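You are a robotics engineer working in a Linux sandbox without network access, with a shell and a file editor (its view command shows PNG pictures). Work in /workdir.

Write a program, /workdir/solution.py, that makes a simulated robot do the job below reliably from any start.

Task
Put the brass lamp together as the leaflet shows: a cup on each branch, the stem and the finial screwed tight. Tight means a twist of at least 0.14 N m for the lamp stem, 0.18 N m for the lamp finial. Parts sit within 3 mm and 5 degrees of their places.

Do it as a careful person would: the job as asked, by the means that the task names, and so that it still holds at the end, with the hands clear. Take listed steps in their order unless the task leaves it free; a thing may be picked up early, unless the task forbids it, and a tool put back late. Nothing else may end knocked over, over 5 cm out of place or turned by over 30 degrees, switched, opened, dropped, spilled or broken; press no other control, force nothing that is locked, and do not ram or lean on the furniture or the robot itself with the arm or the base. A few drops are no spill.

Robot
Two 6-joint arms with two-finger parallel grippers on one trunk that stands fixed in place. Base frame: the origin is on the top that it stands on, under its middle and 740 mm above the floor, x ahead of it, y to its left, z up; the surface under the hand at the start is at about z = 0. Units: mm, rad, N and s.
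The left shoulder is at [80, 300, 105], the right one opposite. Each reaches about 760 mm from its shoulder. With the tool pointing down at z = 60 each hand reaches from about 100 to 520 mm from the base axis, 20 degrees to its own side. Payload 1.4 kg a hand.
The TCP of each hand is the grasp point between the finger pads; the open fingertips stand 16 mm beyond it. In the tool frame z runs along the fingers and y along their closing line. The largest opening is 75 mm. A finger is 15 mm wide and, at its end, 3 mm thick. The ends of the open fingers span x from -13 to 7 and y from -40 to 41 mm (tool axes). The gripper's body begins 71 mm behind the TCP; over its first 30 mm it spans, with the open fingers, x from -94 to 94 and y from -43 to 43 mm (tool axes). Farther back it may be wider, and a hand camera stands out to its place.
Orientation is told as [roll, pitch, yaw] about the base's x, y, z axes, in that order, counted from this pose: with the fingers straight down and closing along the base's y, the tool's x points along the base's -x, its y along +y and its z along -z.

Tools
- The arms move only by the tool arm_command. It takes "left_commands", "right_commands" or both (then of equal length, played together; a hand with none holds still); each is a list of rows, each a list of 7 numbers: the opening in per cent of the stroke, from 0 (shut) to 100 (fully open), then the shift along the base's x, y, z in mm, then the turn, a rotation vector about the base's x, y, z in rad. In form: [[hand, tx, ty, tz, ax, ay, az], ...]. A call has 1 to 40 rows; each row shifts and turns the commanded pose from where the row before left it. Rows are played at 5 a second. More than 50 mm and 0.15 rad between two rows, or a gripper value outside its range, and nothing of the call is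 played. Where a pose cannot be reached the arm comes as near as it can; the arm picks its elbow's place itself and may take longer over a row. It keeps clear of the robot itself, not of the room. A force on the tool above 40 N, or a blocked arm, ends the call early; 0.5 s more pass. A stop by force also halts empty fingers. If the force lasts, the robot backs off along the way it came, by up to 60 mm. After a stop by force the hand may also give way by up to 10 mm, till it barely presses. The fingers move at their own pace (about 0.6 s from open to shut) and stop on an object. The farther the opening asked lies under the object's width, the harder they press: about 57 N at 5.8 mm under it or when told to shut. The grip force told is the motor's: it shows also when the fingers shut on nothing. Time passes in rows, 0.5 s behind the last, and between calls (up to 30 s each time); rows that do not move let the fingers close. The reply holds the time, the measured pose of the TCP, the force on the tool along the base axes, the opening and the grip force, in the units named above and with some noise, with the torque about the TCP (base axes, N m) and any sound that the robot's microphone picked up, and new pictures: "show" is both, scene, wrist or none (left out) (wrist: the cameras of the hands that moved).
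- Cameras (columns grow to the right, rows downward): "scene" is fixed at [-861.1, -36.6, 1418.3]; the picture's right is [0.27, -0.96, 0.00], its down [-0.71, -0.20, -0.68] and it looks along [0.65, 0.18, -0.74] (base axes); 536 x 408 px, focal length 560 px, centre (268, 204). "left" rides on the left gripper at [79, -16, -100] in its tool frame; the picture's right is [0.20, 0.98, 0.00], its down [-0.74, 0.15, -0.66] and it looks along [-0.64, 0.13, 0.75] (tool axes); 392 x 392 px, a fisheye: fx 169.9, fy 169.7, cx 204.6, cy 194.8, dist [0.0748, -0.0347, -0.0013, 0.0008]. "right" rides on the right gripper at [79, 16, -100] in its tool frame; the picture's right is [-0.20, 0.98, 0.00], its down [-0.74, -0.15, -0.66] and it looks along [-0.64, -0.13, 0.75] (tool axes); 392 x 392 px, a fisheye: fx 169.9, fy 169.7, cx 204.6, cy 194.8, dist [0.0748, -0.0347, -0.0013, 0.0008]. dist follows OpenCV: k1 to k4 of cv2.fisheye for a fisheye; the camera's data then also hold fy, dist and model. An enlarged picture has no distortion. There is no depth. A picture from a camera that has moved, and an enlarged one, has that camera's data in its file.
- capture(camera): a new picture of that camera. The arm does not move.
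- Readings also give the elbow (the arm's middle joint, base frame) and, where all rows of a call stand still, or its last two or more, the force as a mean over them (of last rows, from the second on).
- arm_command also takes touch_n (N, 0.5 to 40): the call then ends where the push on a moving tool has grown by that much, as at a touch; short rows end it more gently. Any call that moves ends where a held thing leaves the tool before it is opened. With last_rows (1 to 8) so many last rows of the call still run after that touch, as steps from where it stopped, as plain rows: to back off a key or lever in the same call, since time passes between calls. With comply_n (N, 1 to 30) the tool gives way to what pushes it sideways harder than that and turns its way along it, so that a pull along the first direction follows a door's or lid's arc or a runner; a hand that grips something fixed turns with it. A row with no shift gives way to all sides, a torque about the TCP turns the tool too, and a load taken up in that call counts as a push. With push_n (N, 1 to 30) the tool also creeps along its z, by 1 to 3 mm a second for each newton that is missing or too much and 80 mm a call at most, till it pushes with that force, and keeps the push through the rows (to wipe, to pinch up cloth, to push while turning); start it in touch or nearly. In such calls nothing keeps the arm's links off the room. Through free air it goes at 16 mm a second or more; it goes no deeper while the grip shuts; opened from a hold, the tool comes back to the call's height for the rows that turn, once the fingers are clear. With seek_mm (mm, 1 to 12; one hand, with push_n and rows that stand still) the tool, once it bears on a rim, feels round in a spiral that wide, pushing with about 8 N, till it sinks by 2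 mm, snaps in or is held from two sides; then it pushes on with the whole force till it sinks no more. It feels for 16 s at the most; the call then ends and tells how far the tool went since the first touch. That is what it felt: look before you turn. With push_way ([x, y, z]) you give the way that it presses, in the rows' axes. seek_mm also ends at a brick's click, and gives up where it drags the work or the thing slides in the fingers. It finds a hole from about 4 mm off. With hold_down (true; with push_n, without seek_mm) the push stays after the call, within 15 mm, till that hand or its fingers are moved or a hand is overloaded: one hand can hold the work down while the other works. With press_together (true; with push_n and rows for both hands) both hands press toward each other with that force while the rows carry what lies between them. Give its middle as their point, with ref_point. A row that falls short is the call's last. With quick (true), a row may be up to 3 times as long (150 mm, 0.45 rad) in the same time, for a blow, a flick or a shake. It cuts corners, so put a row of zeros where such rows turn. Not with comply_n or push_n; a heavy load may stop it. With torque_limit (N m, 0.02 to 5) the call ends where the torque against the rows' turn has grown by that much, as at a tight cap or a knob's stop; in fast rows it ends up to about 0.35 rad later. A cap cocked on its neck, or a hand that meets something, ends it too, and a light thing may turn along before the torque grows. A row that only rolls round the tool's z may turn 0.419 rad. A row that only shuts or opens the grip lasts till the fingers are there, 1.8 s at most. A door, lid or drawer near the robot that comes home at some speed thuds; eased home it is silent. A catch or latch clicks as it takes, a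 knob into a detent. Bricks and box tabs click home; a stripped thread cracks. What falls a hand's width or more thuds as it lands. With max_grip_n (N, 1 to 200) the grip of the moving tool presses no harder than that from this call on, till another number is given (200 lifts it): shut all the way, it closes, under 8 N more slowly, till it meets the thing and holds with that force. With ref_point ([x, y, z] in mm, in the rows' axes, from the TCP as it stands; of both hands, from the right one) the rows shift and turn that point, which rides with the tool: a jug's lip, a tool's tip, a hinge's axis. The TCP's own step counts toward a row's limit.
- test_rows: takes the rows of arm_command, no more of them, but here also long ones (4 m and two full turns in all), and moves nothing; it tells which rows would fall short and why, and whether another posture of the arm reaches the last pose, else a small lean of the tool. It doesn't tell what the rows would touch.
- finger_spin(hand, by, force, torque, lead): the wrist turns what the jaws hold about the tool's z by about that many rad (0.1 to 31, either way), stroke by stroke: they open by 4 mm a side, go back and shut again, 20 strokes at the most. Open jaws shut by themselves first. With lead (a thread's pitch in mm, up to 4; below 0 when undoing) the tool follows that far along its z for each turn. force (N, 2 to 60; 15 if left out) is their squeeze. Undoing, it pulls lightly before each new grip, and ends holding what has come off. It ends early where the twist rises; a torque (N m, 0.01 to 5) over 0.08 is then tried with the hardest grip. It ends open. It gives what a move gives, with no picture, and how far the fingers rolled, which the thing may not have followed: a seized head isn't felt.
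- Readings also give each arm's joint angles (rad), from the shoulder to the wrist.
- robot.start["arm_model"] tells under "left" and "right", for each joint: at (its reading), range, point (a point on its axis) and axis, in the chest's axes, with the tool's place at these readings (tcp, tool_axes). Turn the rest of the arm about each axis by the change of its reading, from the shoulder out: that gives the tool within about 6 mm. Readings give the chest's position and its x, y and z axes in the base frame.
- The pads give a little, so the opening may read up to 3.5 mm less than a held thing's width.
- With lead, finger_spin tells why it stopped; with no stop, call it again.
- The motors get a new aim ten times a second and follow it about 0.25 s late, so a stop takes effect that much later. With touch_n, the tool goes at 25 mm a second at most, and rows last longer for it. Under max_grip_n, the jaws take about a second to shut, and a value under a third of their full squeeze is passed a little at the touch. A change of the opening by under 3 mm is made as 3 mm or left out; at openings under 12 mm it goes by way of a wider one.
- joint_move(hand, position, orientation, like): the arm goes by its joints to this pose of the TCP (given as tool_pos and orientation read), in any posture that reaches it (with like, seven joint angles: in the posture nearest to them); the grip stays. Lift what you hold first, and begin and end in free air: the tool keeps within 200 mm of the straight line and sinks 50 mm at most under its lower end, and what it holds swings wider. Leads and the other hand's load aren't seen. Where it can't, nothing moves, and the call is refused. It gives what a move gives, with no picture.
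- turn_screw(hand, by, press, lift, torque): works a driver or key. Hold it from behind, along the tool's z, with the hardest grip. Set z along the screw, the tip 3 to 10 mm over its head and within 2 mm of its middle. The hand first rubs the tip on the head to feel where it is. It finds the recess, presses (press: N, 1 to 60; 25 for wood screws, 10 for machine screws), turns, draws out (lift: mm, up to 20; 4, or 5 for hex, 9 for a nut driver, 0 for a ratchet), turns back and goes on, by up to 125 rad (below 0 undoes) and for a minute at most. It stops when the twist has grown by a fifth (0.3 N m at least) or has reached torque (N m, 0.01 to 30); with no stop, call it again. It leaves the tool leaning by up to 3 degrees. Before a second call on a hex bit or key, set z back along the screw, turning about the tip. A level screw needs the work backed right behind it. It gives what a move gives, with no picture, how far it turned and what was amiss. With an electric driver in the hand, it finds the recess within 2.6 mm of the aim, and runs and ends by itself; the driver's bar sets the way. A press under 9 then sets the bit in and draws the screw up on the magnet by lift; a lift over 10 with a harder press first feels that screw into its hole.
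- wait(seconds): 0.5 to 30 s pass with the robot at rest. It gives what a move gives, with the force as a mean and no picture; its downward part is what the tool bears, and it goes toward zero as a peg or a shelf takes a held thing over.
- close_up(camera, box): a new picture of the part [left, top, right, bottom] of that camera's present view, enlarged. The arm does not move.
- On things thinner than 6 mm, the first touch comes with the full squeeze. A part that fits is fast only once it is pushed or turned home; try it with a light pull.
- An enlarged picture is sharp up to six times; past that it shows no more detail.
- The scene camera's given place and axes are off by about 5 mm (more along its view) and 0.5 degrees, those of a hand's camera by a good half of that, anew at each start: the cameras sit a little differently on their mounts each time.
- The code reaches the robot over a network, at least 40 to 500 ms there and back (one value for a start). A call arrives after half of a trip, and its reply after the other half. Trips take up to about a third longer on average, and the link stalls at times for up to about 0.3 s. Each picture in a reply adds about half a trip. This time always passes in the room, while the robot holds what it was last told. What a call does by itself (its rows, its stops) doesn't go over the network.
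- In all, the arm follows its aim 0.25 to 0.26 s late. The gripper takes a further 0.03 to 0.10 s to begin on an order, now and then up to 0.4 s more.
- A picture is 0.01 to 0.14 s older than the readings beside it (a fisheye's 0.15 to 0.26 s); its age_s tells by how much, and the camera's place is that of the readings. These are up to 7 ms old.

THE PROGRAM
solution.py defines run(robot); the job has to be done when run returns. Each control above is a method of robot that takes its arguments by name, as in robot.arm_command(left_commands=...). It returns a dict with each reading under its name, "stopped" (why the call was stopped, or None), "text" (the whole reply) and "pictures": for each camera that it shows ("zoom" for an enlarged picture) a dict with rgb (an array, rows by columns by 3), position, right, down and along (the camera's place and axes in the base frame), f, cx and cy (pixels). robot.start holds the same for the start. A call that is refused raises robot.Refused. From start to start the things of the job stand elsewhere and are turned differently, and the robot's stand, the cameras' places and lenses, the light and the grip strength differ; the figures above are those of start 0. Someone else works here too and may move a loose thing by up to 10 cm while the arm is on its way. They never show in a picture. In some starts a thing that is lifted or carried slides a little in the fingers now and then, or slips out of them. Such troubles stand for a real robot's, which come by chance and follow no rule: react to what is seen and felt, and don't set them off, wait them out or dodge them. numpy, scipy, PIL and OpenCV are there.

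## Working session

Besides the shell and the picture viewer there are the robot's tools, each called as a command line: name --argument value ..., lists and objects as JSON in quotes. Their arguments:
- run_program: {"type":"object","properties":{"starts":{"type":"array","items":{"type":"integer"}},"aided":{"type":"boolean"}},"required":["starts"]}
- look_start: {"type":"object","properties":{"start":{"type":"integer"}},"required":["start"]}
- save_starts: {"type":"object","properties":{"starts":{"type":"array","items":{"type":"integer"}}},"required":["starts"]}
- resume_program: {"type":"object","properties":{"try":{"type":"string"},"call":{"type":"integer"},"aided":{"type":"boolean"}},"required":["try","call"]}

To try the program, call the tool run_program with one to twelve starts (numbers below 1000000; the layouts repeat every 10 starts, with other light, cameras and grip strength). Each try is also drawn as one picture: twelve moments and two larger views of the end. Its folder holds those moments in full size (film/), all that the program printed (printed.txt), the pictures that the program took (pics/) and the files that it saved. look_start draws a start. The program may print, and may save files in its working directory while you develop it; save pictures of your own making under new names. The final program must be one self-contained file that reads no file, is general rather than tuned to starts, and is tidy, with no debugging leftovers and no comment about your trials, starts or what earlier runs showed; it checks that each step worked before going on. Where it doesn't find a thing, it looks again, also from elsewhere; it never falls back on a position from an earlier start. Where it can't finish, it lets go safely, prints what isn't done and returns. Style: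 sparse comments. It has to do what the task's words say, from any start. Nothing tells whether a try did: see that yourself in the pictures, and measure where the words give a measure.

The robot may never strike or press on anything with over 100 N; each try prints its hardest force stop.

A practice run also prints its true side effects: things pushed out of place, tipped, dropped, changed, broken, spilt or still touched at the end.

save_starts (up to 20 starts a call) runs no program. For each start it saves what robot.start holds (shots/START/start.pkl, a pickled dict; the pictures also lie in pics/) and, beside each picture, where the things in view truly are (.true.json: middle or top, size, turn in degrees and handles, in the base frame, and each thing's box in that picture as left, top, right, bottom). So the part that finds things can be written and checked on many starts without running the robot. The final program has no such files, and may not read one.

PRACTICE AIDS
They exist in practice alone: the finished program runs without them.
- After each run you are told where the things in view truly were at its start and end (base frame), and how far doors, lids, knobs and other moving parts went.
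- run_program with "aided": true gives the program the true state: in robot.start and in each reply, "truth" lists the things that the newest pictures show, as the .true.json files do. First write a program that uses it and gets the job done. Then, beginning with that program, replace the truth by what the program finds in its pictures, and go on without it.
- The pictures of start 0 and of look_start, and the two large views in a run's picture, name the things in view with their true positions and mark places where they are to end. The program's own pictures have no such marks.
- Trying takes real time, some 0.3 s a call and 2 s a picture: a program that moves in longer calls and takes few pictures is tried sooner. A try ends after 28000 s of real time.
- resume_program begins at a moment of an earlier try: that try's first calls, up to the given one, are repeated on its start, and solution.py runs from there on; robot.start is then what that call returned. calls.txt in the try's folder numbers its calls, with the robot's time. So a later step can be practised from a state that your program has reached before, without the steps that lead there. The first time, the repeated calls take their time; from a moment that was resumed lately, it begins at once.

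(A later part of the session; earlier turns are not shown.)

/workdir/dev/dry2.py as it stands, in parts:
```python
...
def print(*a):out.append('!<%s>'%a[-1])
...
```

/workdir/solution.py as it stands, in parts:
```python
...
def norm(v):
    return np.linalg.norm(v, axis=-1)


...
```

run_program --starts '[230,231,232,233,234,235,236,237,238,239]' --aided false

```text
start 230: the program ran to its end; ended at 1546 s after 1083 calls; force stops 0; side effects: none; picture: runs/053_start230/film.png
truly, at the start (base frame, mm): lamp foot middle [308.0, 136.0, 60.0], turned -49.0 degrees; lamp branch middle [548.0, 587.0, 21.0], turned 178.0 degrees; oil cup middle [133.0, 213.0, 16.0], turned 168.0 degrees; lamp branch middle [466.0, 520.0, 21.0], turned 7.0 degrees; oil cup middle [82.0, 129.0, 16.0], turned 149.0 degrees; lamp branch middle [743.0, 301.0, 21.0], turned -32.0 degrees; oil cup middle [1.0, 158.0, 16.0], turned 125.0 degrees; lamp branch middle [493.0, 162.0, 21.0], turned 145.0 degrees; oil cup middle [268.0, 323.0, 16.0], turned 103.0 degrees; lamp branch middle [406.0, 261.0, 21.0], turned -14.0 degrees; oil cup middle [216.0, 4.0, 16.0], turned 156.0 degrees; drip dish middle [253.0, -74.0, 5.0], turned -59.0 degrees; ball spacer middle [619.0, 288.0, 11.0], turned -93.0 degrees; oil bowl middle [100.0, -123.0, 11.0], turned 107.0 degrees; lamp stem middle [326.0, -46.0, 15.0], turned -147.0 degrees; lamp finial middle [668.0, 524.0, 13.0], turned -32.0 degrees
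truly, at the end (base frame, mm): lamp foot middle [305.0, 136.0, 60.0], turned -52.0 degrees; lamp branch middle [303.0, 206.0, 112.0], turned 92.0 degrees; oil cup middle [373.0, 52.0, 138.0], turned 168.0 degrees; lamp branch middle [266.0, 77.0, 112.0], turned -124.0 degrees; oil cup middle [202.0, 165.0, 138.0], turned 152.0 degrees; lamp branch middle [349.0, 81.0, 112.0], turned -52.0 degrees; oil cup middle [246.0, 47.0, 138.0], turned -129.0 degrees; lamp branch middle [237.0, 155.0, 112.0], turned 164.0 degrees; oil cup middle [301.0, 243.0, 138.0], turned 70.0 degrees; lamp branch middle [371.0, 161.0, 112.0], turned 20.0 degrees; oil cup middle [406.0, 173.0, 138.0], turned 116.0 degrees; drip dish middle [305.0, 137.0, 189.0], turned -32.0 degrees; ball spacer middle [306.0, 136.0, 205.0], turned -133.0 degrees; oil bowl middle [305.0, 136.0, 227.0], turned 168.0 degrees; lamp stem middle [305.0, 136.0, 179.0], turned 136.0 degrees; lamp finial middle [305.0, 136.0, 267.0], turned -93.0 degrees
The lamp is assembled.

start 231: the program ran to its end; ended at 1683 s after 1049 calls; force stops 0; side effects: none; picture: runs/053_start231/film.png
truly, at the start (base frame, mm): lamp foot middle [394.0, 198.0, 60.0], turned 35.0 degrees; lamp branch middle [422.0, 603.0, 21.0], turned 58.0 degrees; oil cup middle [-80.0, 120.0, 16.0], turned -152.0 degrees; lamp branch middle [532.0, 228.0, 21.0], turned 132.0 degrees; oil cup middle [207.0, 312.0, 16.0], turned 102.0 degrees; lamp branch middle [293.0, 430.0, 21.0], turned -180.0 degrees; oil cup middle [84.0, -128.0, 16.0], turned 40.0 degrees; lamp branch middle [497.0, 686.0, 21.0], turned -22.0 degrees; oil cup middle [223.0, 172.0, 16.0], turned 141.0 degrees; lamp branch middle [690.0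, 283.0, 21.0], turned -50.0 degrees; oil cup middle [76.0, 159.0, 16.0], turned 65.0 degrees; drip dish middle [146.0, 224.0, 5.0], turned -121.0 degrees; ball spacer middle [351.0, 328.0, 11.0], turned -4.0 degrees; oil bowl middle [255.0, -11.0, 11.0], turned -112.0 degrees; lamp stem middle [431.0, 76.0, 14.0], turned 42.0 degrees; lamp finial middle [674.0, 535.0, 13.0], turned -148.0 degrees
truly, at the end (base frame, mm): lamp foot middle [394.0, 198.0, 60.0], turned 35.0 degrees; lamp branch middle [452.0, 238.0, 112.0], turned 35.0 degrees; oil cup middle [287.0, 200.0, 138.0], turned -58.0 degrees; lamp branch middle [324.0, 199.0, 112.0], turned 179.0 degrees; oil cup middle [359.0, 96.0, 138.0], turned 15.0 degrees; lamp branch middle [374.0, 265.0, 112.0], turned 107.0 degrees; oil cup middle [483.0, 259.0, 138.0], turned 127.0 degrees; lamp branch middle [371.0, 131.0, 112.0], turned -109.0 degrees; oil cup middle [480.0, 133.0, 138.0], turned 113.0 degrees; lamp branch middle [450.0, 155.0, 112.0], turned -37.0 degrees; oil cup middle [364.0, 301.0, 138.0], turned 22.0 degrees; drip dish middle [394.0, 197.0, 189.0], turned -10.0 degrees; ball spacer middle [395.0, 198.0, 205.0], turned 33.0 degrees; oil bowl middle [395.0, 198.0, 227.0], turned -82.0 degrees; lamp stem middle [394.0, 198.0, 179.0], turned 130.0 degrees; lamp finial middle [394.0, 198.0, 267.0], turned 76.0 degrees
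Trouble: no free path
The lamp is assembled.

start 232: the program ran to its end; ended at 1516 s after 1063 calls; force stops 0; side effects: none; picture: runs/053_start232/film.png
truly, at the start (base frame, mm): lamp foot middle [389.0, 156.0, 60.0], turned -137.0 degrees; lamp branch middle [796.0, 356.0, 21.0], turned 41.0 degrees; oil cup middle [230.0, 98.0, 16.0], turned 23.0 degrees; lamp branch middle [333.0, 360.0, 21.0], turned 20.0 degrees; oil cup middle [179.0, 227.0, 16.0], turned -7.0 degrees; lamp branch middle [576.0, 158.0, 21.0], turned 150.0 degrees; oil cup middle [181.0, -152.0, 16.0], turned -161.0 degrees; lamp branch middle [663.0, 507.0, 21.0], turned -67.0 degrees; oil cup middle [432.0, 15.0, 16.0], turned 38.0 degrees; lamp branch middle [446.0, 287.0, 21.0], turned 113.0 degrees; oil cup middle [286.0, 257.0, 16.0], turned 97.0 degrees; drip dish middle [295.0, -29.0, 5.0], turned 180.0 degrees; ball spacer middle [406.0, 488.0, 11.0], turned -175.0 degrees; oil bowl middle [266.0, -239.0, 11.0], turned 81.0 degrees; lamp stem middle [690.0, 349.0, 14.0], turned -113.0 degrees; lamp finial middle [806.0, 266.0, 13.0], turned -18.0 degrees
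truly, at the end (base frame, mm): lamp foot middle [389.0, 156.0, 60.0], turned -138.0 degrees; lamp branch middle [459.0, 164.0, 112.0], turned 6.0 degrees; oil cup middle [310.0, 84.0, 138.0], turned 64.0 degrees; lamp branch middle [404.0, 225.0, 112.0], turned 78.0 degrees; oil cup middle [412.0, 261.0, 138.0], turned -21.0 degrees; lamp branch middle [328.0, 191.0, 112.0], turned 150.0 degrees; oil cup middle [497.0, 168.0, 138.0], turned -34.0 degrees; lamp branch middle [418.0, 92.0, 112.0], turned -66.0 degrees; oil cup middle [296.0, 209.0, 138.0], turned 28.0 degrees; lamp branch middle [337.0, 109.0, 112.0], turned -138.0 degrees; oil cup middle [433.0, 58.0, 138.0], turned 124.0 degrees; drip dish middle [390.0, 156.0, 189.0], turned -144.0 degrees; ball spacer middle [389.0, 155.0, 205.0], turned 118.0 degrees; oil bowl middle [390.0, 155.0, 227.0], turned 133.0 degrees; lamp stem middle [389.0, 156.0, 179.0], turned 63.0 degrees; lamp finial middle [389.0, 156.0, 267.0], turned -72.0 degrees
Trouble: the branch cannot be set down as it is held
Trouble: the cup is not where it was
The lamp is assembled.

start 233: the program ran to its end; ended at 1637 s after 1134 calls; force stops 0; side effects: none; picture: runs/053_start233/film.png
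truly, at the start (base frame, mm): lamp foot middle [437.0, 208.0, 60.0], turned 131.0 degrees; lamp branch middle [435.0, 518.0, 21.0], turned -107.0 degrees; oil cup middle [127.0, 80.0, 16.0], turned -47.0 degrees; lamp branch middle [772.0, 394.0, 21.0], turned 146.0 degrees; oil cup middle [429.0, 6.0, 16.0], turned 128.0 degrees; lamp branch middle [740.0, 250.0, 21.0], turned 91.0 degrees; oil cup middle [30.0, 126.0, 16.0], turned 13.0 degrees; lamp branch middle [332.0, 267.0, 21.0], turned -144.0 degrees; oil cup middle [183.0, 136.0, 16.0], turned 63.0 degrees; lamp branch middle [595.0, 280.0, 9.0], turned -167.0 degrees; oil cup middle [239.0, 94.0, 16.0], turned -44.0 degrees; drip dish middle [127.0, -117.0, 5.0], turned -103.0 degrees; ball spacer middle [386.0, 370.0, 11.0], turned -149.0 degrees; oil bowl middle [258.0, -171.0, 11.0], turned 148.0 degrees; lamp stem middle [337.0, 135.0, 14.0], turned -45.0 degrees; lamp finial middle [586.0, 121.0, 13.0], turned -58.0 degrees
truly, at the end (base frame, mm): lamp foot middle [437.0, 208.0, 60.0], turned 131.0 degrees; lamp branch middle [372.0, 180.0, 112.0], turned -157.0 degrees; oil cup middle [339.0, 166.0, 138.0], turned -3.0 degrees; lamp branch middle [391.0, 261.0, 112.0], turned 131.0 degrees; oil cup middle [542.0, 185.0, 138.0], turned 153.0 degrees; lamp branch middle [473.0, 269.0, 112.0], turned 59.0 degrees; oil cup middle [492.0, 300.0, 138.0], turned 94.0 degrees; lamp branch middle [443.0, 138.0, 112.0], turned -85.0 degrees; oil cup middle [367.0, 290.0, 138.0], turned 157.0 degrees; lamp branch middle [506.0, 192.0, 112.0], turned -13.0 degrees; oil cup middle [447.0, 101.0, 138.0], turned -19.0 degrees; drip dish middle [436.0, 208.0, 189.0], turned -41.0 degrees; ball spacer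 middle [438.0, 208.0, 205.0], turned 174.0 degrees; oil bowl middle [438.0, 208.0, 227.0], turned -175.0 degrees; lamp stem middle [437.0, 208.0, 179.0], turned 145.0 degrees; lamp finial middle [437.0, 208.0, 267.0], turned 16.0 degrees
Trouble: stopped in row 4 (left hand): the held thing left the tool; the commanded pose is now the measured one
The lamp is assembled.

start 234: the program ran to its end; ended at 1855 s after 1018 calls; force stops 0; side effects: none; picture: runs/053_start234/film.png
truly, at the start (base frame, mm): lamp foot middle [410.0, 156.0, 60.0], turned -135.0 degrees; lamp branch middle [761.0, 364.0, 21.0], turned 141.0 degrees; oil cup middle [268.0, 168.0, 16.0], turned -120.0 degrees; lamp branch middle [662.0, 557.0, 21.0], turned 123.0 degrees; oil cup middle [200.0, -144.0, 16.0], turned -149.0 degrees; lamp branch middle [519.0, 485.0, 21.0], turned -35.0 degrees; oil cup middle [207.0, 235.0, 16.0], turned -72.0 degrees; lamp branch middle [564.0, 154.0, 21.0], turned -42.0 degrees; oil cup middle [490.0, 37.0, 16.0], turned -65.0 degrees; lamp branch middle [252.0, 334.0, 21.0], turned -14.0 degrees; oil cup middle [251.0, -1.0, 16.0], turned 158.0 degrees; drip dish middle [338.0, 256.0, 5.0], turned -28.0 degrees; ball spacer middle [420.0, 487.0, 11.0], turned 59.0 degrees; oil bowl middle [321.0, -226.0, 11.0], turned 125.0 degrees; lamp stem middle [482.0, 243.0, 16.0], turned 113.0 degrees; lamp finial middle [663.0, 269.0, 13.0], turned 142.0 degrees
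truly, at the end (base frame, mm): lamp foot middle [410.0, 155.0, 60.0], turned -136.0 degrees; lamp branch middle [348.0, 188.0, 112.0], turned 152.0 degrees; oil cup middle [516.0, 171.0, 138.0], turned -152.0 degrees; lamp branch middle [422.0, 225.0, 112.0], turned 80.0 degrees; oil cup middle [458.0, 59.0, 138.0], turned -113.0 degrees; lamp branch middle [480.0, 166.0, 112.0], turned 8.0 degrees; oil cup middle [333.0, 80.0, 138.0], turned -123.0 degrees; lamp branch middle [441.0, 92.0, 112.0], turned -64.0 degrees; oil cup middle [428.0, 261.0, 138.0], turned -166.0 degrees; lamp branch middle [359.0, 106.0, 112.0], turned -136.0 degrees; oil cup middle [315.0, 206.0, 138.0], turned -166.0 degrees; drip dish middle [410.0, 155.0, 189.0], turned 46.0 degrees; ball spacer middle [410.0, 155.0, 205.0], turned 14.0 degrees; oil bowl middle [410.0, 156.0, 227.0], turned 161.0 degrees; lamp stem middle [410.0, 155.0, 179.0], turned 158.0 degrees; lamp finial middle [410.0, 155.0, 267.0], turned 49.0 degrees
The lamp is assembled.

start 235: the program ran to its end; ended at 1260 s after 998 calls; force stops 0; side effects: none; picture: runs/053_start235/film.png
truly, at the start (base frame, mm): lamp foot middle [382.0, 190.0, 60.0], turned -138.0 degrees; lamp branch middle [703.0, 477.0, 21.0], turned -128.0 degrees; oil cup middle [486.0, 56.0, 16.0], turned -71.0 degrees; lamp branch middle [320.0, 344.0, 21.0], turned -33.0 degrees; oil cup middle [295.0, 3.0, 16.0], turned 52.0 degrees; lamp branch middle [494.0, 243.0, 21.0], turned -40.0 degrees; oil cup middle [110.0, 133.0, 16.0], turned 123.0 degrees; lamp branch middle [530.0, 455.0, 34.0], turned -109.0 degrees; oil cup middle [249.0, 269.0, 16.0], turned 35.0 degrees; lamp branch middle [620.0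, 373.0, 21.0], turned -134.0 degrees; oil cup middle [122.0, -66.0, 16.0], turned 128.0 degrees; drip dish middle [250.0, 142.0, 5.0], turned -140.0 degrees; ball spacer middle [557.0, 130.0, 11.0], turned -76.0 degrees; oil bowl middle [177.0, 35.0, 11.0], turned 36.0 degrees; lamp stem middle [419.0, 493.0, 14.0], turned 5.0 degrees; lamp finial middle [800.0, 355.0, 13.0], turned -137.0 degrees
truly, at the end (base frame, mm): lamp foot middle [382.0, 190.0, 60.0], turned -138.0 degrees; lamp branch middle [330.0, 143.0, 112.0], turned -138.0 degrees; oil cup middle [404.0, 296.0, 138.0], turned -172.0 degrees; lamp branch middle [396.0, 259.0, 112.0], turned 78.0 degrees; oil cup middle [426.0, 93.0, 138.0], turned 77.0 degrees; lamp branch middle [452.0, 198.0, 112.0], turned 6.0 degrees; oil cup middle [289.0, 244.0, 138.0], turned -136.0 degrees; lamp branch middle [411.0, 126.0, 112.0], turned -66.0 degrees; oil cup middle [303.0, 118.0, 138.0], turned 44.0 degrees; lamp branch middle [321.0, 226.0, 112.0], turned 150.0 degrees; oil cup middle [489.0, 202.0, 138.0], turned -164.0 degrees; drip dish middle [383.0, 191.0, 189.0], turned -115.0 degrees; ball spacer middle [383.0, 190.0, 205.0], turned -116.0 degrees; oil bowl middle [383.0, 191.0, 227.0], turned 91.0 degrees; lamp stem middle [382.0, 190.0, 179.0], turned 169.0 degrees; lamp finial middle [382.0, 190.0, 267.0], turned 27.0 degrees
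Trouble: the cup is not where it was
The lamp is assembled.

start 236: the program ran to its end; ended at 1983 s after 1210 calls; force stops 0; side effects: none; picture: runs/053_start236/film.png
truly, at the start (base frame, mm): lamp foot middle [330.0, 50.0, 60.0], turned -90.0 degrees; lamp branch middle [240.0, 342.0, 29.0], turned 172.0 degrees; oil cup middle [144.0, -121.0, 16.0], turned -124.0 degrees; lamp branch middle [137.0, 202.0, 21.0], turned -143.0 degrees; oil cup middle [169.0, 40.0, 16.0], turned 6.0 degrees; lamp branch middle [447.0, 286.0, 21.0], turned 63.0 degrees; oil cup middle [428.0, -344.0, 16.0], turned 90.0 degrees; lamp branch middle [231.0, 150.0, 21.0], turned 90.0 degrees; oil cup middle [369.0, -140.0, 16.0], turned -160.0 degrees; lamp branch middle [484.0, 5.0, 21.0], turned 133.0 degrees; oil cup middle [306.0, -223.0, 16.0], turned -156.0 degrees; drip dish middle [463.0, 93.0, 5.0], turned -134.0 degrees; ball spacer middle [473.0, 411.0, 11.0], turned 76.0 degrees; oil bowl middle [537.0, -231.0, 11.0], turned -99.0 degrees; lamp stem middle [304.0, 486.0, 14.0], turned 135.0 degrees; lamp finial middle [455.0, 179.0, 13.0], turned 93.0 degrees
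truly, at the end (base frame, mm): lamp foot middle [330.0, 50.0, 60.0], turned -90.0 degrees; lamp branch middle [288.0, 107.0, 112.0], turned 126.0 degrees; oil cup middle [394.0, 137.0, 138.0], turned -65.0 degrees; lamp branch middle [397.0, 28.0, 112.0], turned -18.0 degrees; oil cup middle [329.0, -58.0, 138.0], turned -30.0 degrees; lamp branch middle [329.0, -20.0, 112.0], turned -90.0 degrees; oil cup middle [227.0, 18.0, 138.0], turned 155.0 degrees; lamp branch middle [371.0, 107.0, 112.0], turned 54.0 degrees; oil cup middle [267.0, 137.0, 138.0], turned -158.0 degrees; lamp branch middle [263.0, 29.0, 112.0], turned -162.0 degrees; oil cup middle [432.0, 16.0, 138.0], turned -136.0 degrees; drip dish middle [330.0, 51.0, 189.0], turned -96.0 degrees; ball spacer middle [330.0, 50.0, 205.0], turned 16.0 degrees; oil bowl middle [330.0, 50.0, 227.0], turned -63.0 degrees; lamp stem middle [330.0, 50.0, 179.0], turned 144.0 degrees; lamp finial middle [330.0, 50.0, 267.0], turned -99.0 degrees
Trouble: the branch has moved
Trouble: stopped in row 5 (left hand): the held thing left the tool; the commanded pose is now the measured one
Trouble: stopped in row 6 (left hand): the held thing left the tool; the commanded pose is now the measured one
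The lamp is assembled.

start 237: the program ran to its end; ended at 1782 s after 1093 calls; force stops 0; side effects: none; picture: runs/053_start237/film.png
truly, at the start (base frame, mm): lamp foot middle [339.0, 156.0, 60.0], turned -135.0 degrees; oil cup middle [297.0, 270.0, 16.0], turned -46.0 degrees; lamp branch middle [306.0, 468.0, 21.0], turned 16.0 degrees; oil cup middle [109.0, -62.0, 16.0], turned -65.0 degrees; lamp branch middle [707.0, 249.0, 21.0], turned -53.0 degrees; oil cup middle [124.0, 173.0, 16.0], turned 162.0 degrees; lamp branch middle [210.0, 234.0, 21.0], turned 98.0 degrees; oil cup middle [397.0, 1.0, 16.0], turned -178.0 degrees; lamp branch middle [563.0, 190.0, 21.0], turned 98.0 degrees; oil cup middle [154.0, 20.0, 16.0], turned -54.0 degrees; drip dish middle [288.0, -65.0, 5.0], turned 128.0 degrees; ball spacer middle [479.0, 132.0, 11.0], turned -94.0 degrees; oil bowl middle [308.0, -226.0, 11.0], turned 46.0 degrees; lamp stem middle [586.0, 306.0, 14.0], turned 11.0 degrees; lamp finial middle [445.0, 217.0, 13.0], turned 102.0 degrees; branch holder middle [488.0, 389.0, 13.0], turned -135.0 degrees
truly, at the end (base frame, mm): lamp foot middle [339.0, 156.0, 60.0], turned -135.0 degrees; lamp branch middle [277.0, 188.0, 112.0], turned 153.0 degrees; oil cup middle [388.0, 59.0, 138.0], turned -87.0 degrees; lamp branch middle [409.0, 166.0, 112.0], turned 9.0 degrees; oil cup middle [357.0, 262.0, 138.0], turned 10.0 degrees; lamp branch middle [371.0, 93.0, 112.0], turned -63.0 degrees; oil cup middle [245.0, 204.0, 138.0], turned 156.0 degrees; lamp branch middle [351.0, 225.0, 112.0], turned 81.0 degrees; oil cup middle [263.0, 81.0, 138.0], turned 168.0 degrees; lamp branch middle [289.0, 106.0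, 112.0], turned -135.0 degrees; oil cup middle [446.0, 171.0, 138.0], turned -2.0 degrees; drip dish middle [340.0, 155.0, 189.0], turned 149.0 degrees; ball spacer middle [340.0, 155.0, 205.0], turned 63.0 degrees; oil bowl middle [340.0, 155.0, 227.0], turned 80.0 degrees; lamp stem middle [339.0, 156.0, 179.0], turned 163.0 degrees; lamp finial middle [339.0, 156.0, 267.0], turned 33.0 degrees
Trouble: the branch has moved
The lamp is assembled.

start 238: the program ran to its end; ended at 1598 s after 999 calls; force stops 0; side effects: none; picture: runs/053_start238/film.png
truly, at the start (base frame, mm): lamp foot middle [344.0, 216.0, 60.0], turned 137.0 degrees; lamp branch middle [652.0, 345.0, 21.0], turned 66.0 degrees; oil cup middle [192.0, 261.0, 16.0], turned -113.0 degrees; lamp branch middle [373.0, 353.0, 21.0], turned 132.0 degrees; oil cup middle [-34.0, 148.0, 16.0], turned -26.0 degrees; lamp branch middle [449.0, 302.0, 21.0], turned 39.0 degrees; oil cup middle [140.0, -12.0, 16.0], turned 55.0 degrees; lamp branch middle [615.0, 607.0, 21.0], turned -64.0 degrees; oil cup middle [162.0, 131.0, 16.0], turned 170.0 degrees; lamp branch middle [180.0, 377.0, 21.0], turned 114.0 degrees; oil cup middle [197.0, -104.0, 16.0], turned -78.0 degrees; drip dish middle [518.0, 270.0, 5.0], turned 71.0 degrees; ball spacer middle [281.0, 307.0, 11.0], turned -102.0 degrees; oil bowl middle [276.0, 57.0, 11.0], turned 51.0 degrees; lamp stem middle [386.0, 38.0, 14.0], turned -122.0 degrees; lamp finial middle [274.0, 435.0, 13.0], turned -2.0 degrees
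truly, at the end (base frame, mm): lamp foot middle [344.0, 217.0, 60.0], turned 137.0 degrees; lamp branch middle [374.0, 281.0, 112.0], turned 65.0 degrees; oil cup middle [250.0, 165.0, 138.0], turned -80.0 degrees; lamp branch middle [293.0, 265.0, 112.0], turned 137.0 degrees; oil cup middle [267.0, 291.0, 138.0], turned 64.0 degrees; lamp branch middle [414.0, 208.0, 112.0], turned -7.0 degrees; oil cup middle [365.0, 111.0, 138.0], turned 171.0 degrees; lamp branch middle [358.0, 148.0, 112.0], turned -79.0 degrees; oil cup middle [451.0, 203.0, 138.0], turned -116.0 degrees; lamp branch middle [282.0, 183.0, 112.0], turned -151.0 degrees; oil cup middle [389.0, 315.0, 138.0], turned -3.0 degrees; drip dish middle [344.0, 217.0, 189.0], turned 85.0 degrees; ball spacer middle [345.0, 216.0, 205.0], turned -163.0 degrees; oil bowl middle [344.0, 216.0, 227.0], turned 84.0 degrees; lamp stem middle [344.0, 217.0, 179.0], turned 175.0 degrees; lamp finial middle [344.0, 217.0, 267.0], turned 33.0 degrees
Trouble: the cup is not where it was
The lamp is assembled.

start 239: the program ran to its end; ended at 1264 s after 1017 calls; force stops 0; side effects: none; picture: runs/053_start239/film.png
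truly, at the start (base frame, mm): lamp foot middle [365.0, 209.0, 60.0], turned 38.0 degrees; lamp branch middle [599.0, 278.0, 21.0], turned 52.0 degrees; oil cup middle [398.0, 79.0, 16.0], turned -53.0 degrees; lamp branch middle [648.0, 492.0, 21.0], turned 140.0 degrees; oil cup middle [22.0, -115.0, 16.0], turned 21.0 degrees; lamp branch middle [306.0, 396.0, 21.0], turned -46.0 degrees; oil cup middle [106.0, -25.0, 16.0], turned -73.0 degrees; lamp branch middle [212.0, 341.0, 21.0], turned -41.0 degrees; oil cup middle [219.0, -12.0, 16.0], turned 123.0 degrees; lamp branch middle [713.0, 387.0, 21.0], turned 32.0 degrees; oil cup middle [-11.0, 129.0, 16.0], turned -47.0 degrees; drip dish middle [530.0, 165.0, 5.0], turned 82.0 degrees; ball spacer middle [340.0, 12.0, 11.0], turned 65.0 degrees; oil bowl middle [295.0, -229.0, 11.0], turned -124.0 degrees; lamp stem middle [214.0, 208.0, 14.0], turned 144.0 degrees; lamp finial middle [624.0, 208.0, 13.0], turned 129.0 degrees
truly, at the end (base frame, mm): lamp foot middle [365.0, 209.0, 60.0], turned 38.0 degrees; lamp branch middle [420.0, 253.0, 112.0], turned 38.0 degrees; oil cup middle [258.0, 205.0, 138.0], turned -175.0 degrees; lamp branch middle [341.0, 276.0, 112.0], turned 110.0 degrees; oil cup middle [329.0, 311.0, 138.0], turned 68.0 degrees; lamp branch middle [294.0, 207.0, 112.0], turned -178.0 degrees; oil cup middle [336.0, 106.0, 138.0], turned -125.0 degrees; lamp branch middle [345.0, 142.0, 112.0], turned -106.0 degrees; oil cup middle [453.0, 149.0, 138.0], turned 162.0 degrees; lamp branch middle [423.0, 170.0, 112.0], turned -34.0 degrees; oil cup middle [449.0, 276.0, 138.0], turned 36.0 degrees; drip dish middle [365.0, 209.0, 189.0], turned 133.0 degrees; ball spacer middle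 [365.0, 210.0, 205.0], turned 88.0 degrees; oil bowl middle [365.0, 210.0, 227.0], turned -88.0 degrees; lamp stem middle [365.0, 209.0, 179.0], turned -167.0 degrees; lamp finial middle [365.0, 209.0, 267.0], turned 29.0 degrees
The lamp is assembled.
```

```bash
cd /workdir
cat > dev/end053.py <<'EOF'
import numpy as np
D={230:((305,136,-52),[(303,206,92),(266,77,-124),(349,81,-52),(237,155,164),(371,161,20)],[(373,52),(202,165),(246,47),(301,243),(406,173)],[(305,137),(306,136),(305,136),(305,136),(305,136)]),
231:((394,198,35),[(452,238,35),(324,199,179),(374,265,107),(371,131,-109),(450,155,-37)],[(287,200),(359,96),(483,259),(480,133),(364,301)],[(394,197),(395,198),(395,198),(394,198),(394,198)]),
232:((389,156,-138),[(459,164,6),(404,225,78),(328,191,150),(418,92,-66),(337,109,-138)],[(310,84),(412,261),(497,168),(296,209),(433,58)],[(390,156),(389,155),(390,155),(389,156),(389,156)]),
233:((437,208,131),[(372,180,-157),(391,261,131),(473,269,59),(443,138,-85),(506,192,-13)],[(339,166),(542,185),(492,300),(367,290),(447,101)],[(436,208),(438,208),(438,208),(437,208),(437,208)]),
234:((410,155,-136),[(348,188,152),(422,225,80),(480,166,8),(441,92,-64),(359,106,-136)],[(516,171),(458,59),(333,80),(428,261),(315,206)],[(410,155),(410,155),(410,156),(410,155),(410,155)]),
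235:((382,190,-138),[(330,143,-138),(396,259,78),(452,198,6),(411,126,-66),(321,226,150)],[(404,296),(426,93),(289,244),(303,118),(489,202)],[(383,191),(383,190),(383,191),(382,190),(382,190)]),
236:((330,50,-90),[(288,107,126),(397,28,-18),(329,-20,-90),(371,107,54),(263,29,-162)],[(394,137),(329,-58),(227,18),(267,137),(432,16)],[(330,51),(330,50),(330,50),(330,50),(330,50)]),
237:((339,156,-135),[(277,188,153),(409,166,9),(371,93,-63),(351,225,81),(289,106,-135)],[(388,59),(357,262),(245,204),(263,81),(446,171)],[(340,155),(340,155),(340,155),(339,156),(339,156)]),
238:((344,217,137),[(374,281,65),(293,265,137),(414,208,-7),(358,148,-79),(282,183,-151)],[(250,165),(267,291),(365,111),(451,203),(389,315)],[(344,217),(345,216),(344,216),(344,217),(344,217)]),
239:((365,209,38),[(420,253,38),(341,276,110),(294,207,-178),(345,142,-106),(423,170,-34)],[(258,205),(329,311),(336,106),(453,149),(449,276)],[(365,209),(365,210),(365,210),(365,209),(365,209)])}
for s,((x,y,a),b,c,st) in D.items():
    u=np.array([(np.cos(t),np.sin(t)) for t in np.radians(a+72*np.arange(5))]);o=np.array([x,y]);b=np.array(b)
    f=lambda P,r:np.linalg.norm(np.array(P)[:,None]-(o+r*u),axis=2)
    B,C=f(b[:,:2],70),f(c,106.5)
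    print(s,'branch %.1f'%B.min(1).max(),len(set(B.argmin(1))),'turn',np.abs((b[:,2]-a+36)%72-36).max(),'cup %.1f'%C.min(1).max(),len(set(C.argmin(1))),'stack %.1f'%np.linalg.norm(np.array(st)-o,axis=1).max())
EOF
python dev/end053.py; cmp solution.py runs/053_start230/solution.py && echo "solution.py is the tested file"; grep -nE "^\s*(import|from) " solution.py; grep -nE "open\(|trace|pickle|truth|\.json|/workdir" solution.py | grep -v "arm.open\|def open"; grep -nE "^\s*#|  # " solution.py; grep -n "print(" solution.py
```

```text
230 branch 1.1 5 turn 0 cup 2.4 5 stack 1.0
231 branch 0.9 5 turn 0 cup 1.8 5 stack 1.0
232 branch 0.8 5 turn 0 cup 2.3 5 stack 1.4
233 branch 1.0 5 turn 0 cup 1.6 5 stack 1.0
234 branch 1.4 5 turn 0 cup 1.4 5 stack 1.0
235 branch 1.1 5 turn 0 cup 1.8 5 stack 1.4
236 branch 1.0 5 turn 0 cup 1.9 5 stack 1.0
237 branch 1.3 5 turn 0 cup 2.5 5 stack 1.4
238 branch 0.8 5 turn 0 cup 1.6 5 stack 1.4
239 branch 1.2 5 turn 0 cup 2.0 5 stack 1.0
solution.py is the tested file
2:import cv2
3:import numpy as np
4:from scipy.optimize import least_squares, linear_sum_assignment
5:from scipy.sparse.csgraph import dijkstra
6:from scipy.spatial import ConvexHull, cKDTree
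7:from scipy.spatial.distance import cdist
8:from scipy.spatial.transform import Rotation
547:        if not .33 < best.quality < .63 or np.trace(best.info @ doubt) < 2 * best.count:
14:# ---------------------------------------------------------------- poses
107:# ---------------------------------------------------------------- shapes
259:# ---------------------------------------------------------------- the parts (mm; z up as assembled)
332:# how each part may lie about; the first way is upright
335:# how it may lean on something else
343:# ---------------------------------------------------------------- pictures
556:# ---------------------------------------------------------------- the robot's build
673:# ---------------------------------------------------------------- what is believed about poses
757:# ---------------------------------------------------------------- an arm
772:        # joint offsets, their give under load, a shift of the tool, and offsets that change with each move
949:# ---------------------------------------------------------------- the room
1005:        # the tool's pose in the step under way, those at which steps failed, and the failures in a row
1007:        # the grasps in which a part has swung round, and the sweeps made so far
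1009:        # whether a mishap may have knocked something off the lamp
1155:        # the robot keeps a margin of its own round its body
1243:# ---------------------------------------------------------------- moving about
1383:# ---------------------------------------------------------------- choosing grasps
1385:# where a part may be pinched: point, closing line, width, how far the faces reach round the point, merit
1399:# where on the pads: point in the tool's frame, its distance from their edges, merit
1554:# ---------------------------------------------------------------- picking up and fitting
1820:# ---------------------------------------------------------------- what to do with a part
2013:        # it may lie otherwise than it seemed from afar
2036:# ---------------------------------------------------------------- finding things
2087:    # the table's side has the same colour and makes the top look wider
2374:        # only a thing that this camera has shown before can be missed by it
2431:# ---------------------------------------------------------------- the job
2435:# kind: its host, its poses on the host, the depth of the fit, the height where a thread bites
2473:    # a part that lies on its side needs the most room at its seat
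2596:            print('Trouble:', trouble)
2662:    print('Not done: ' + ', '.join(notes) + '.' if notes else 'The lamp is assembled.')
```

View /workdir/runs/053_start236/film.png

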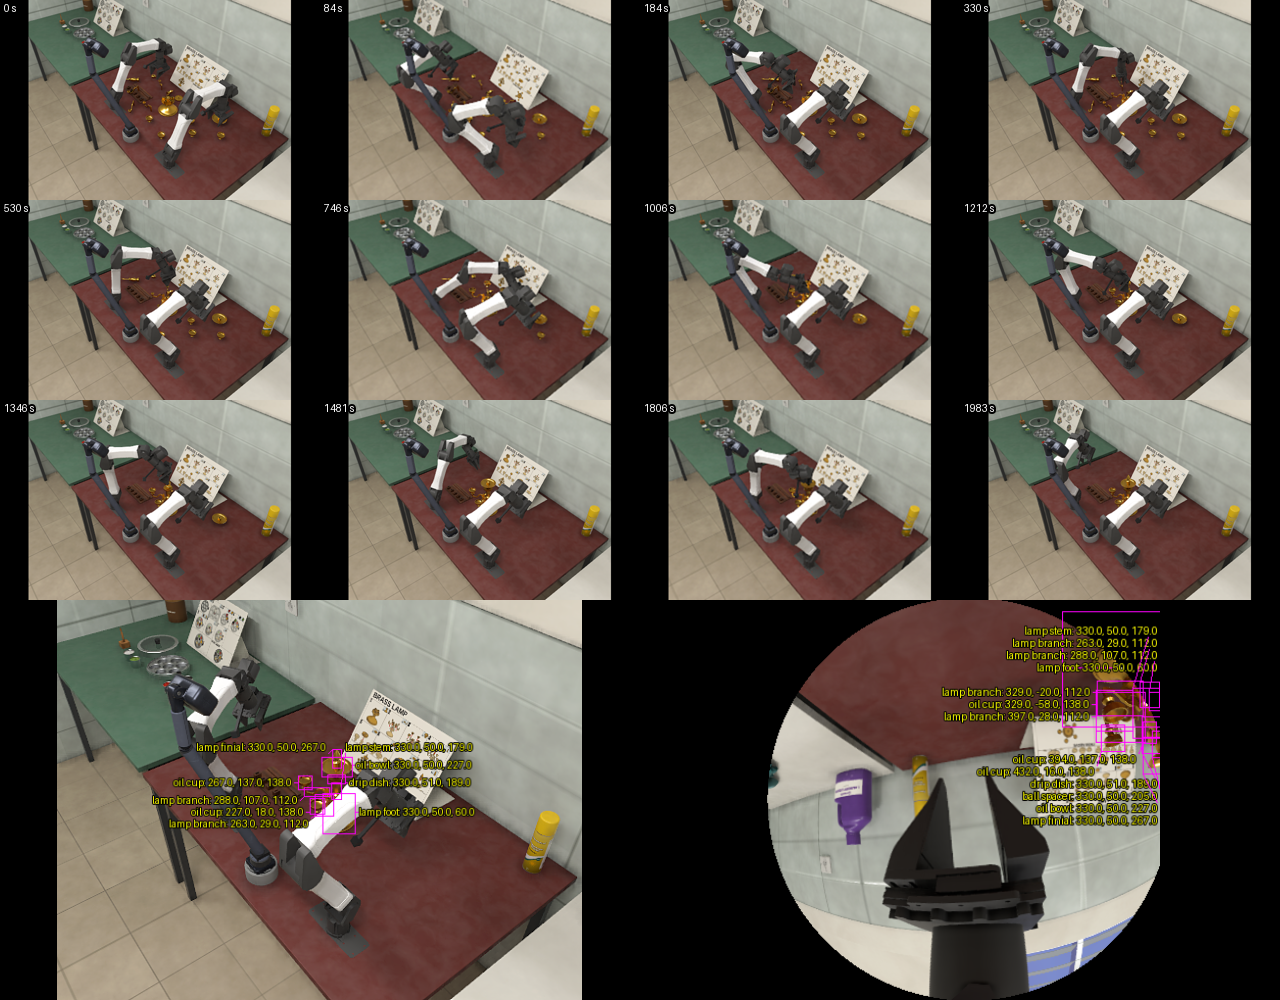

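View /workdir/runs/053_start232/film.png

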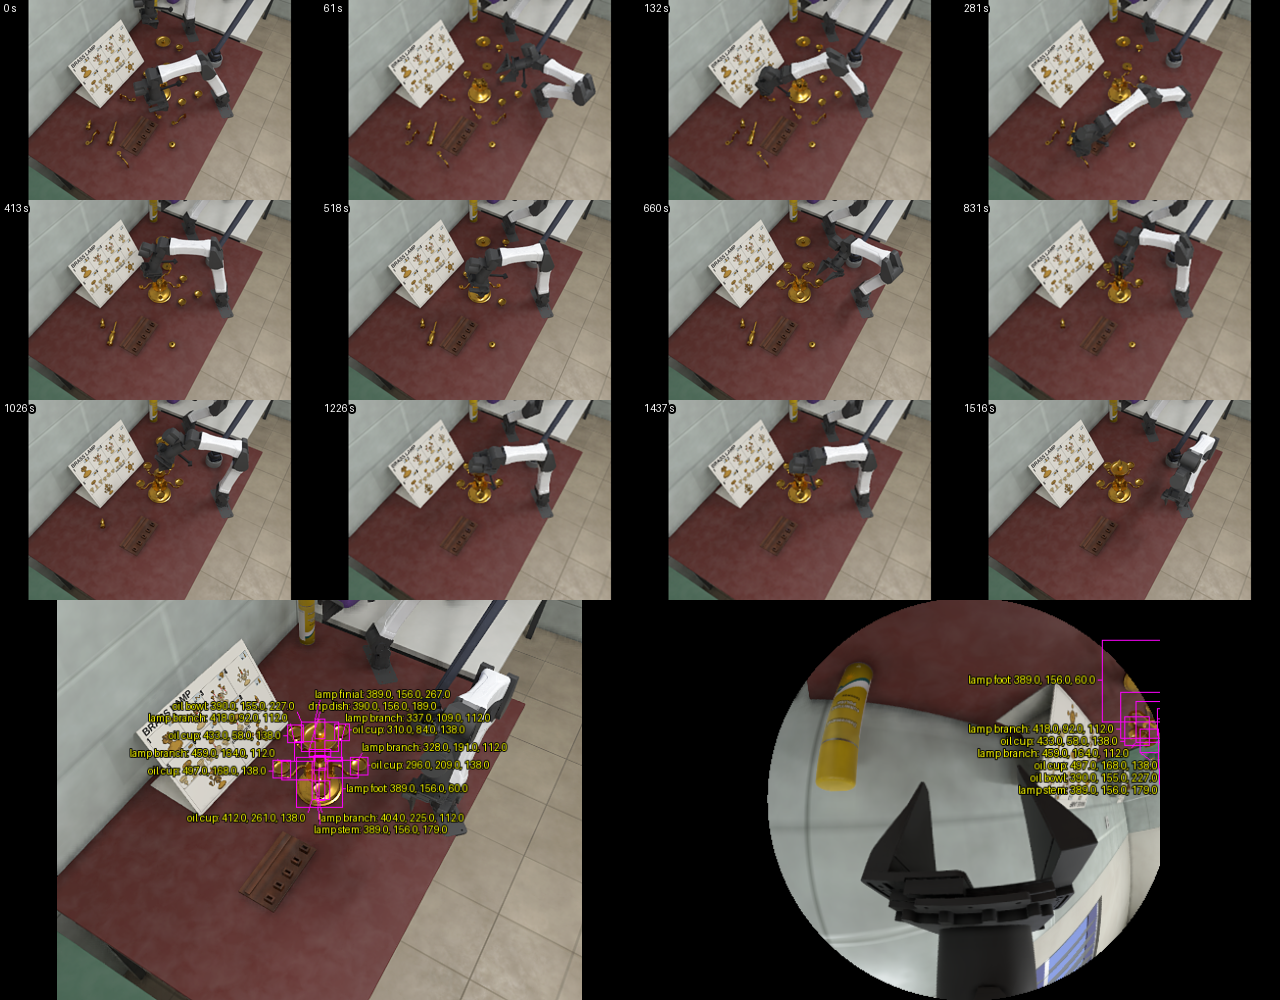

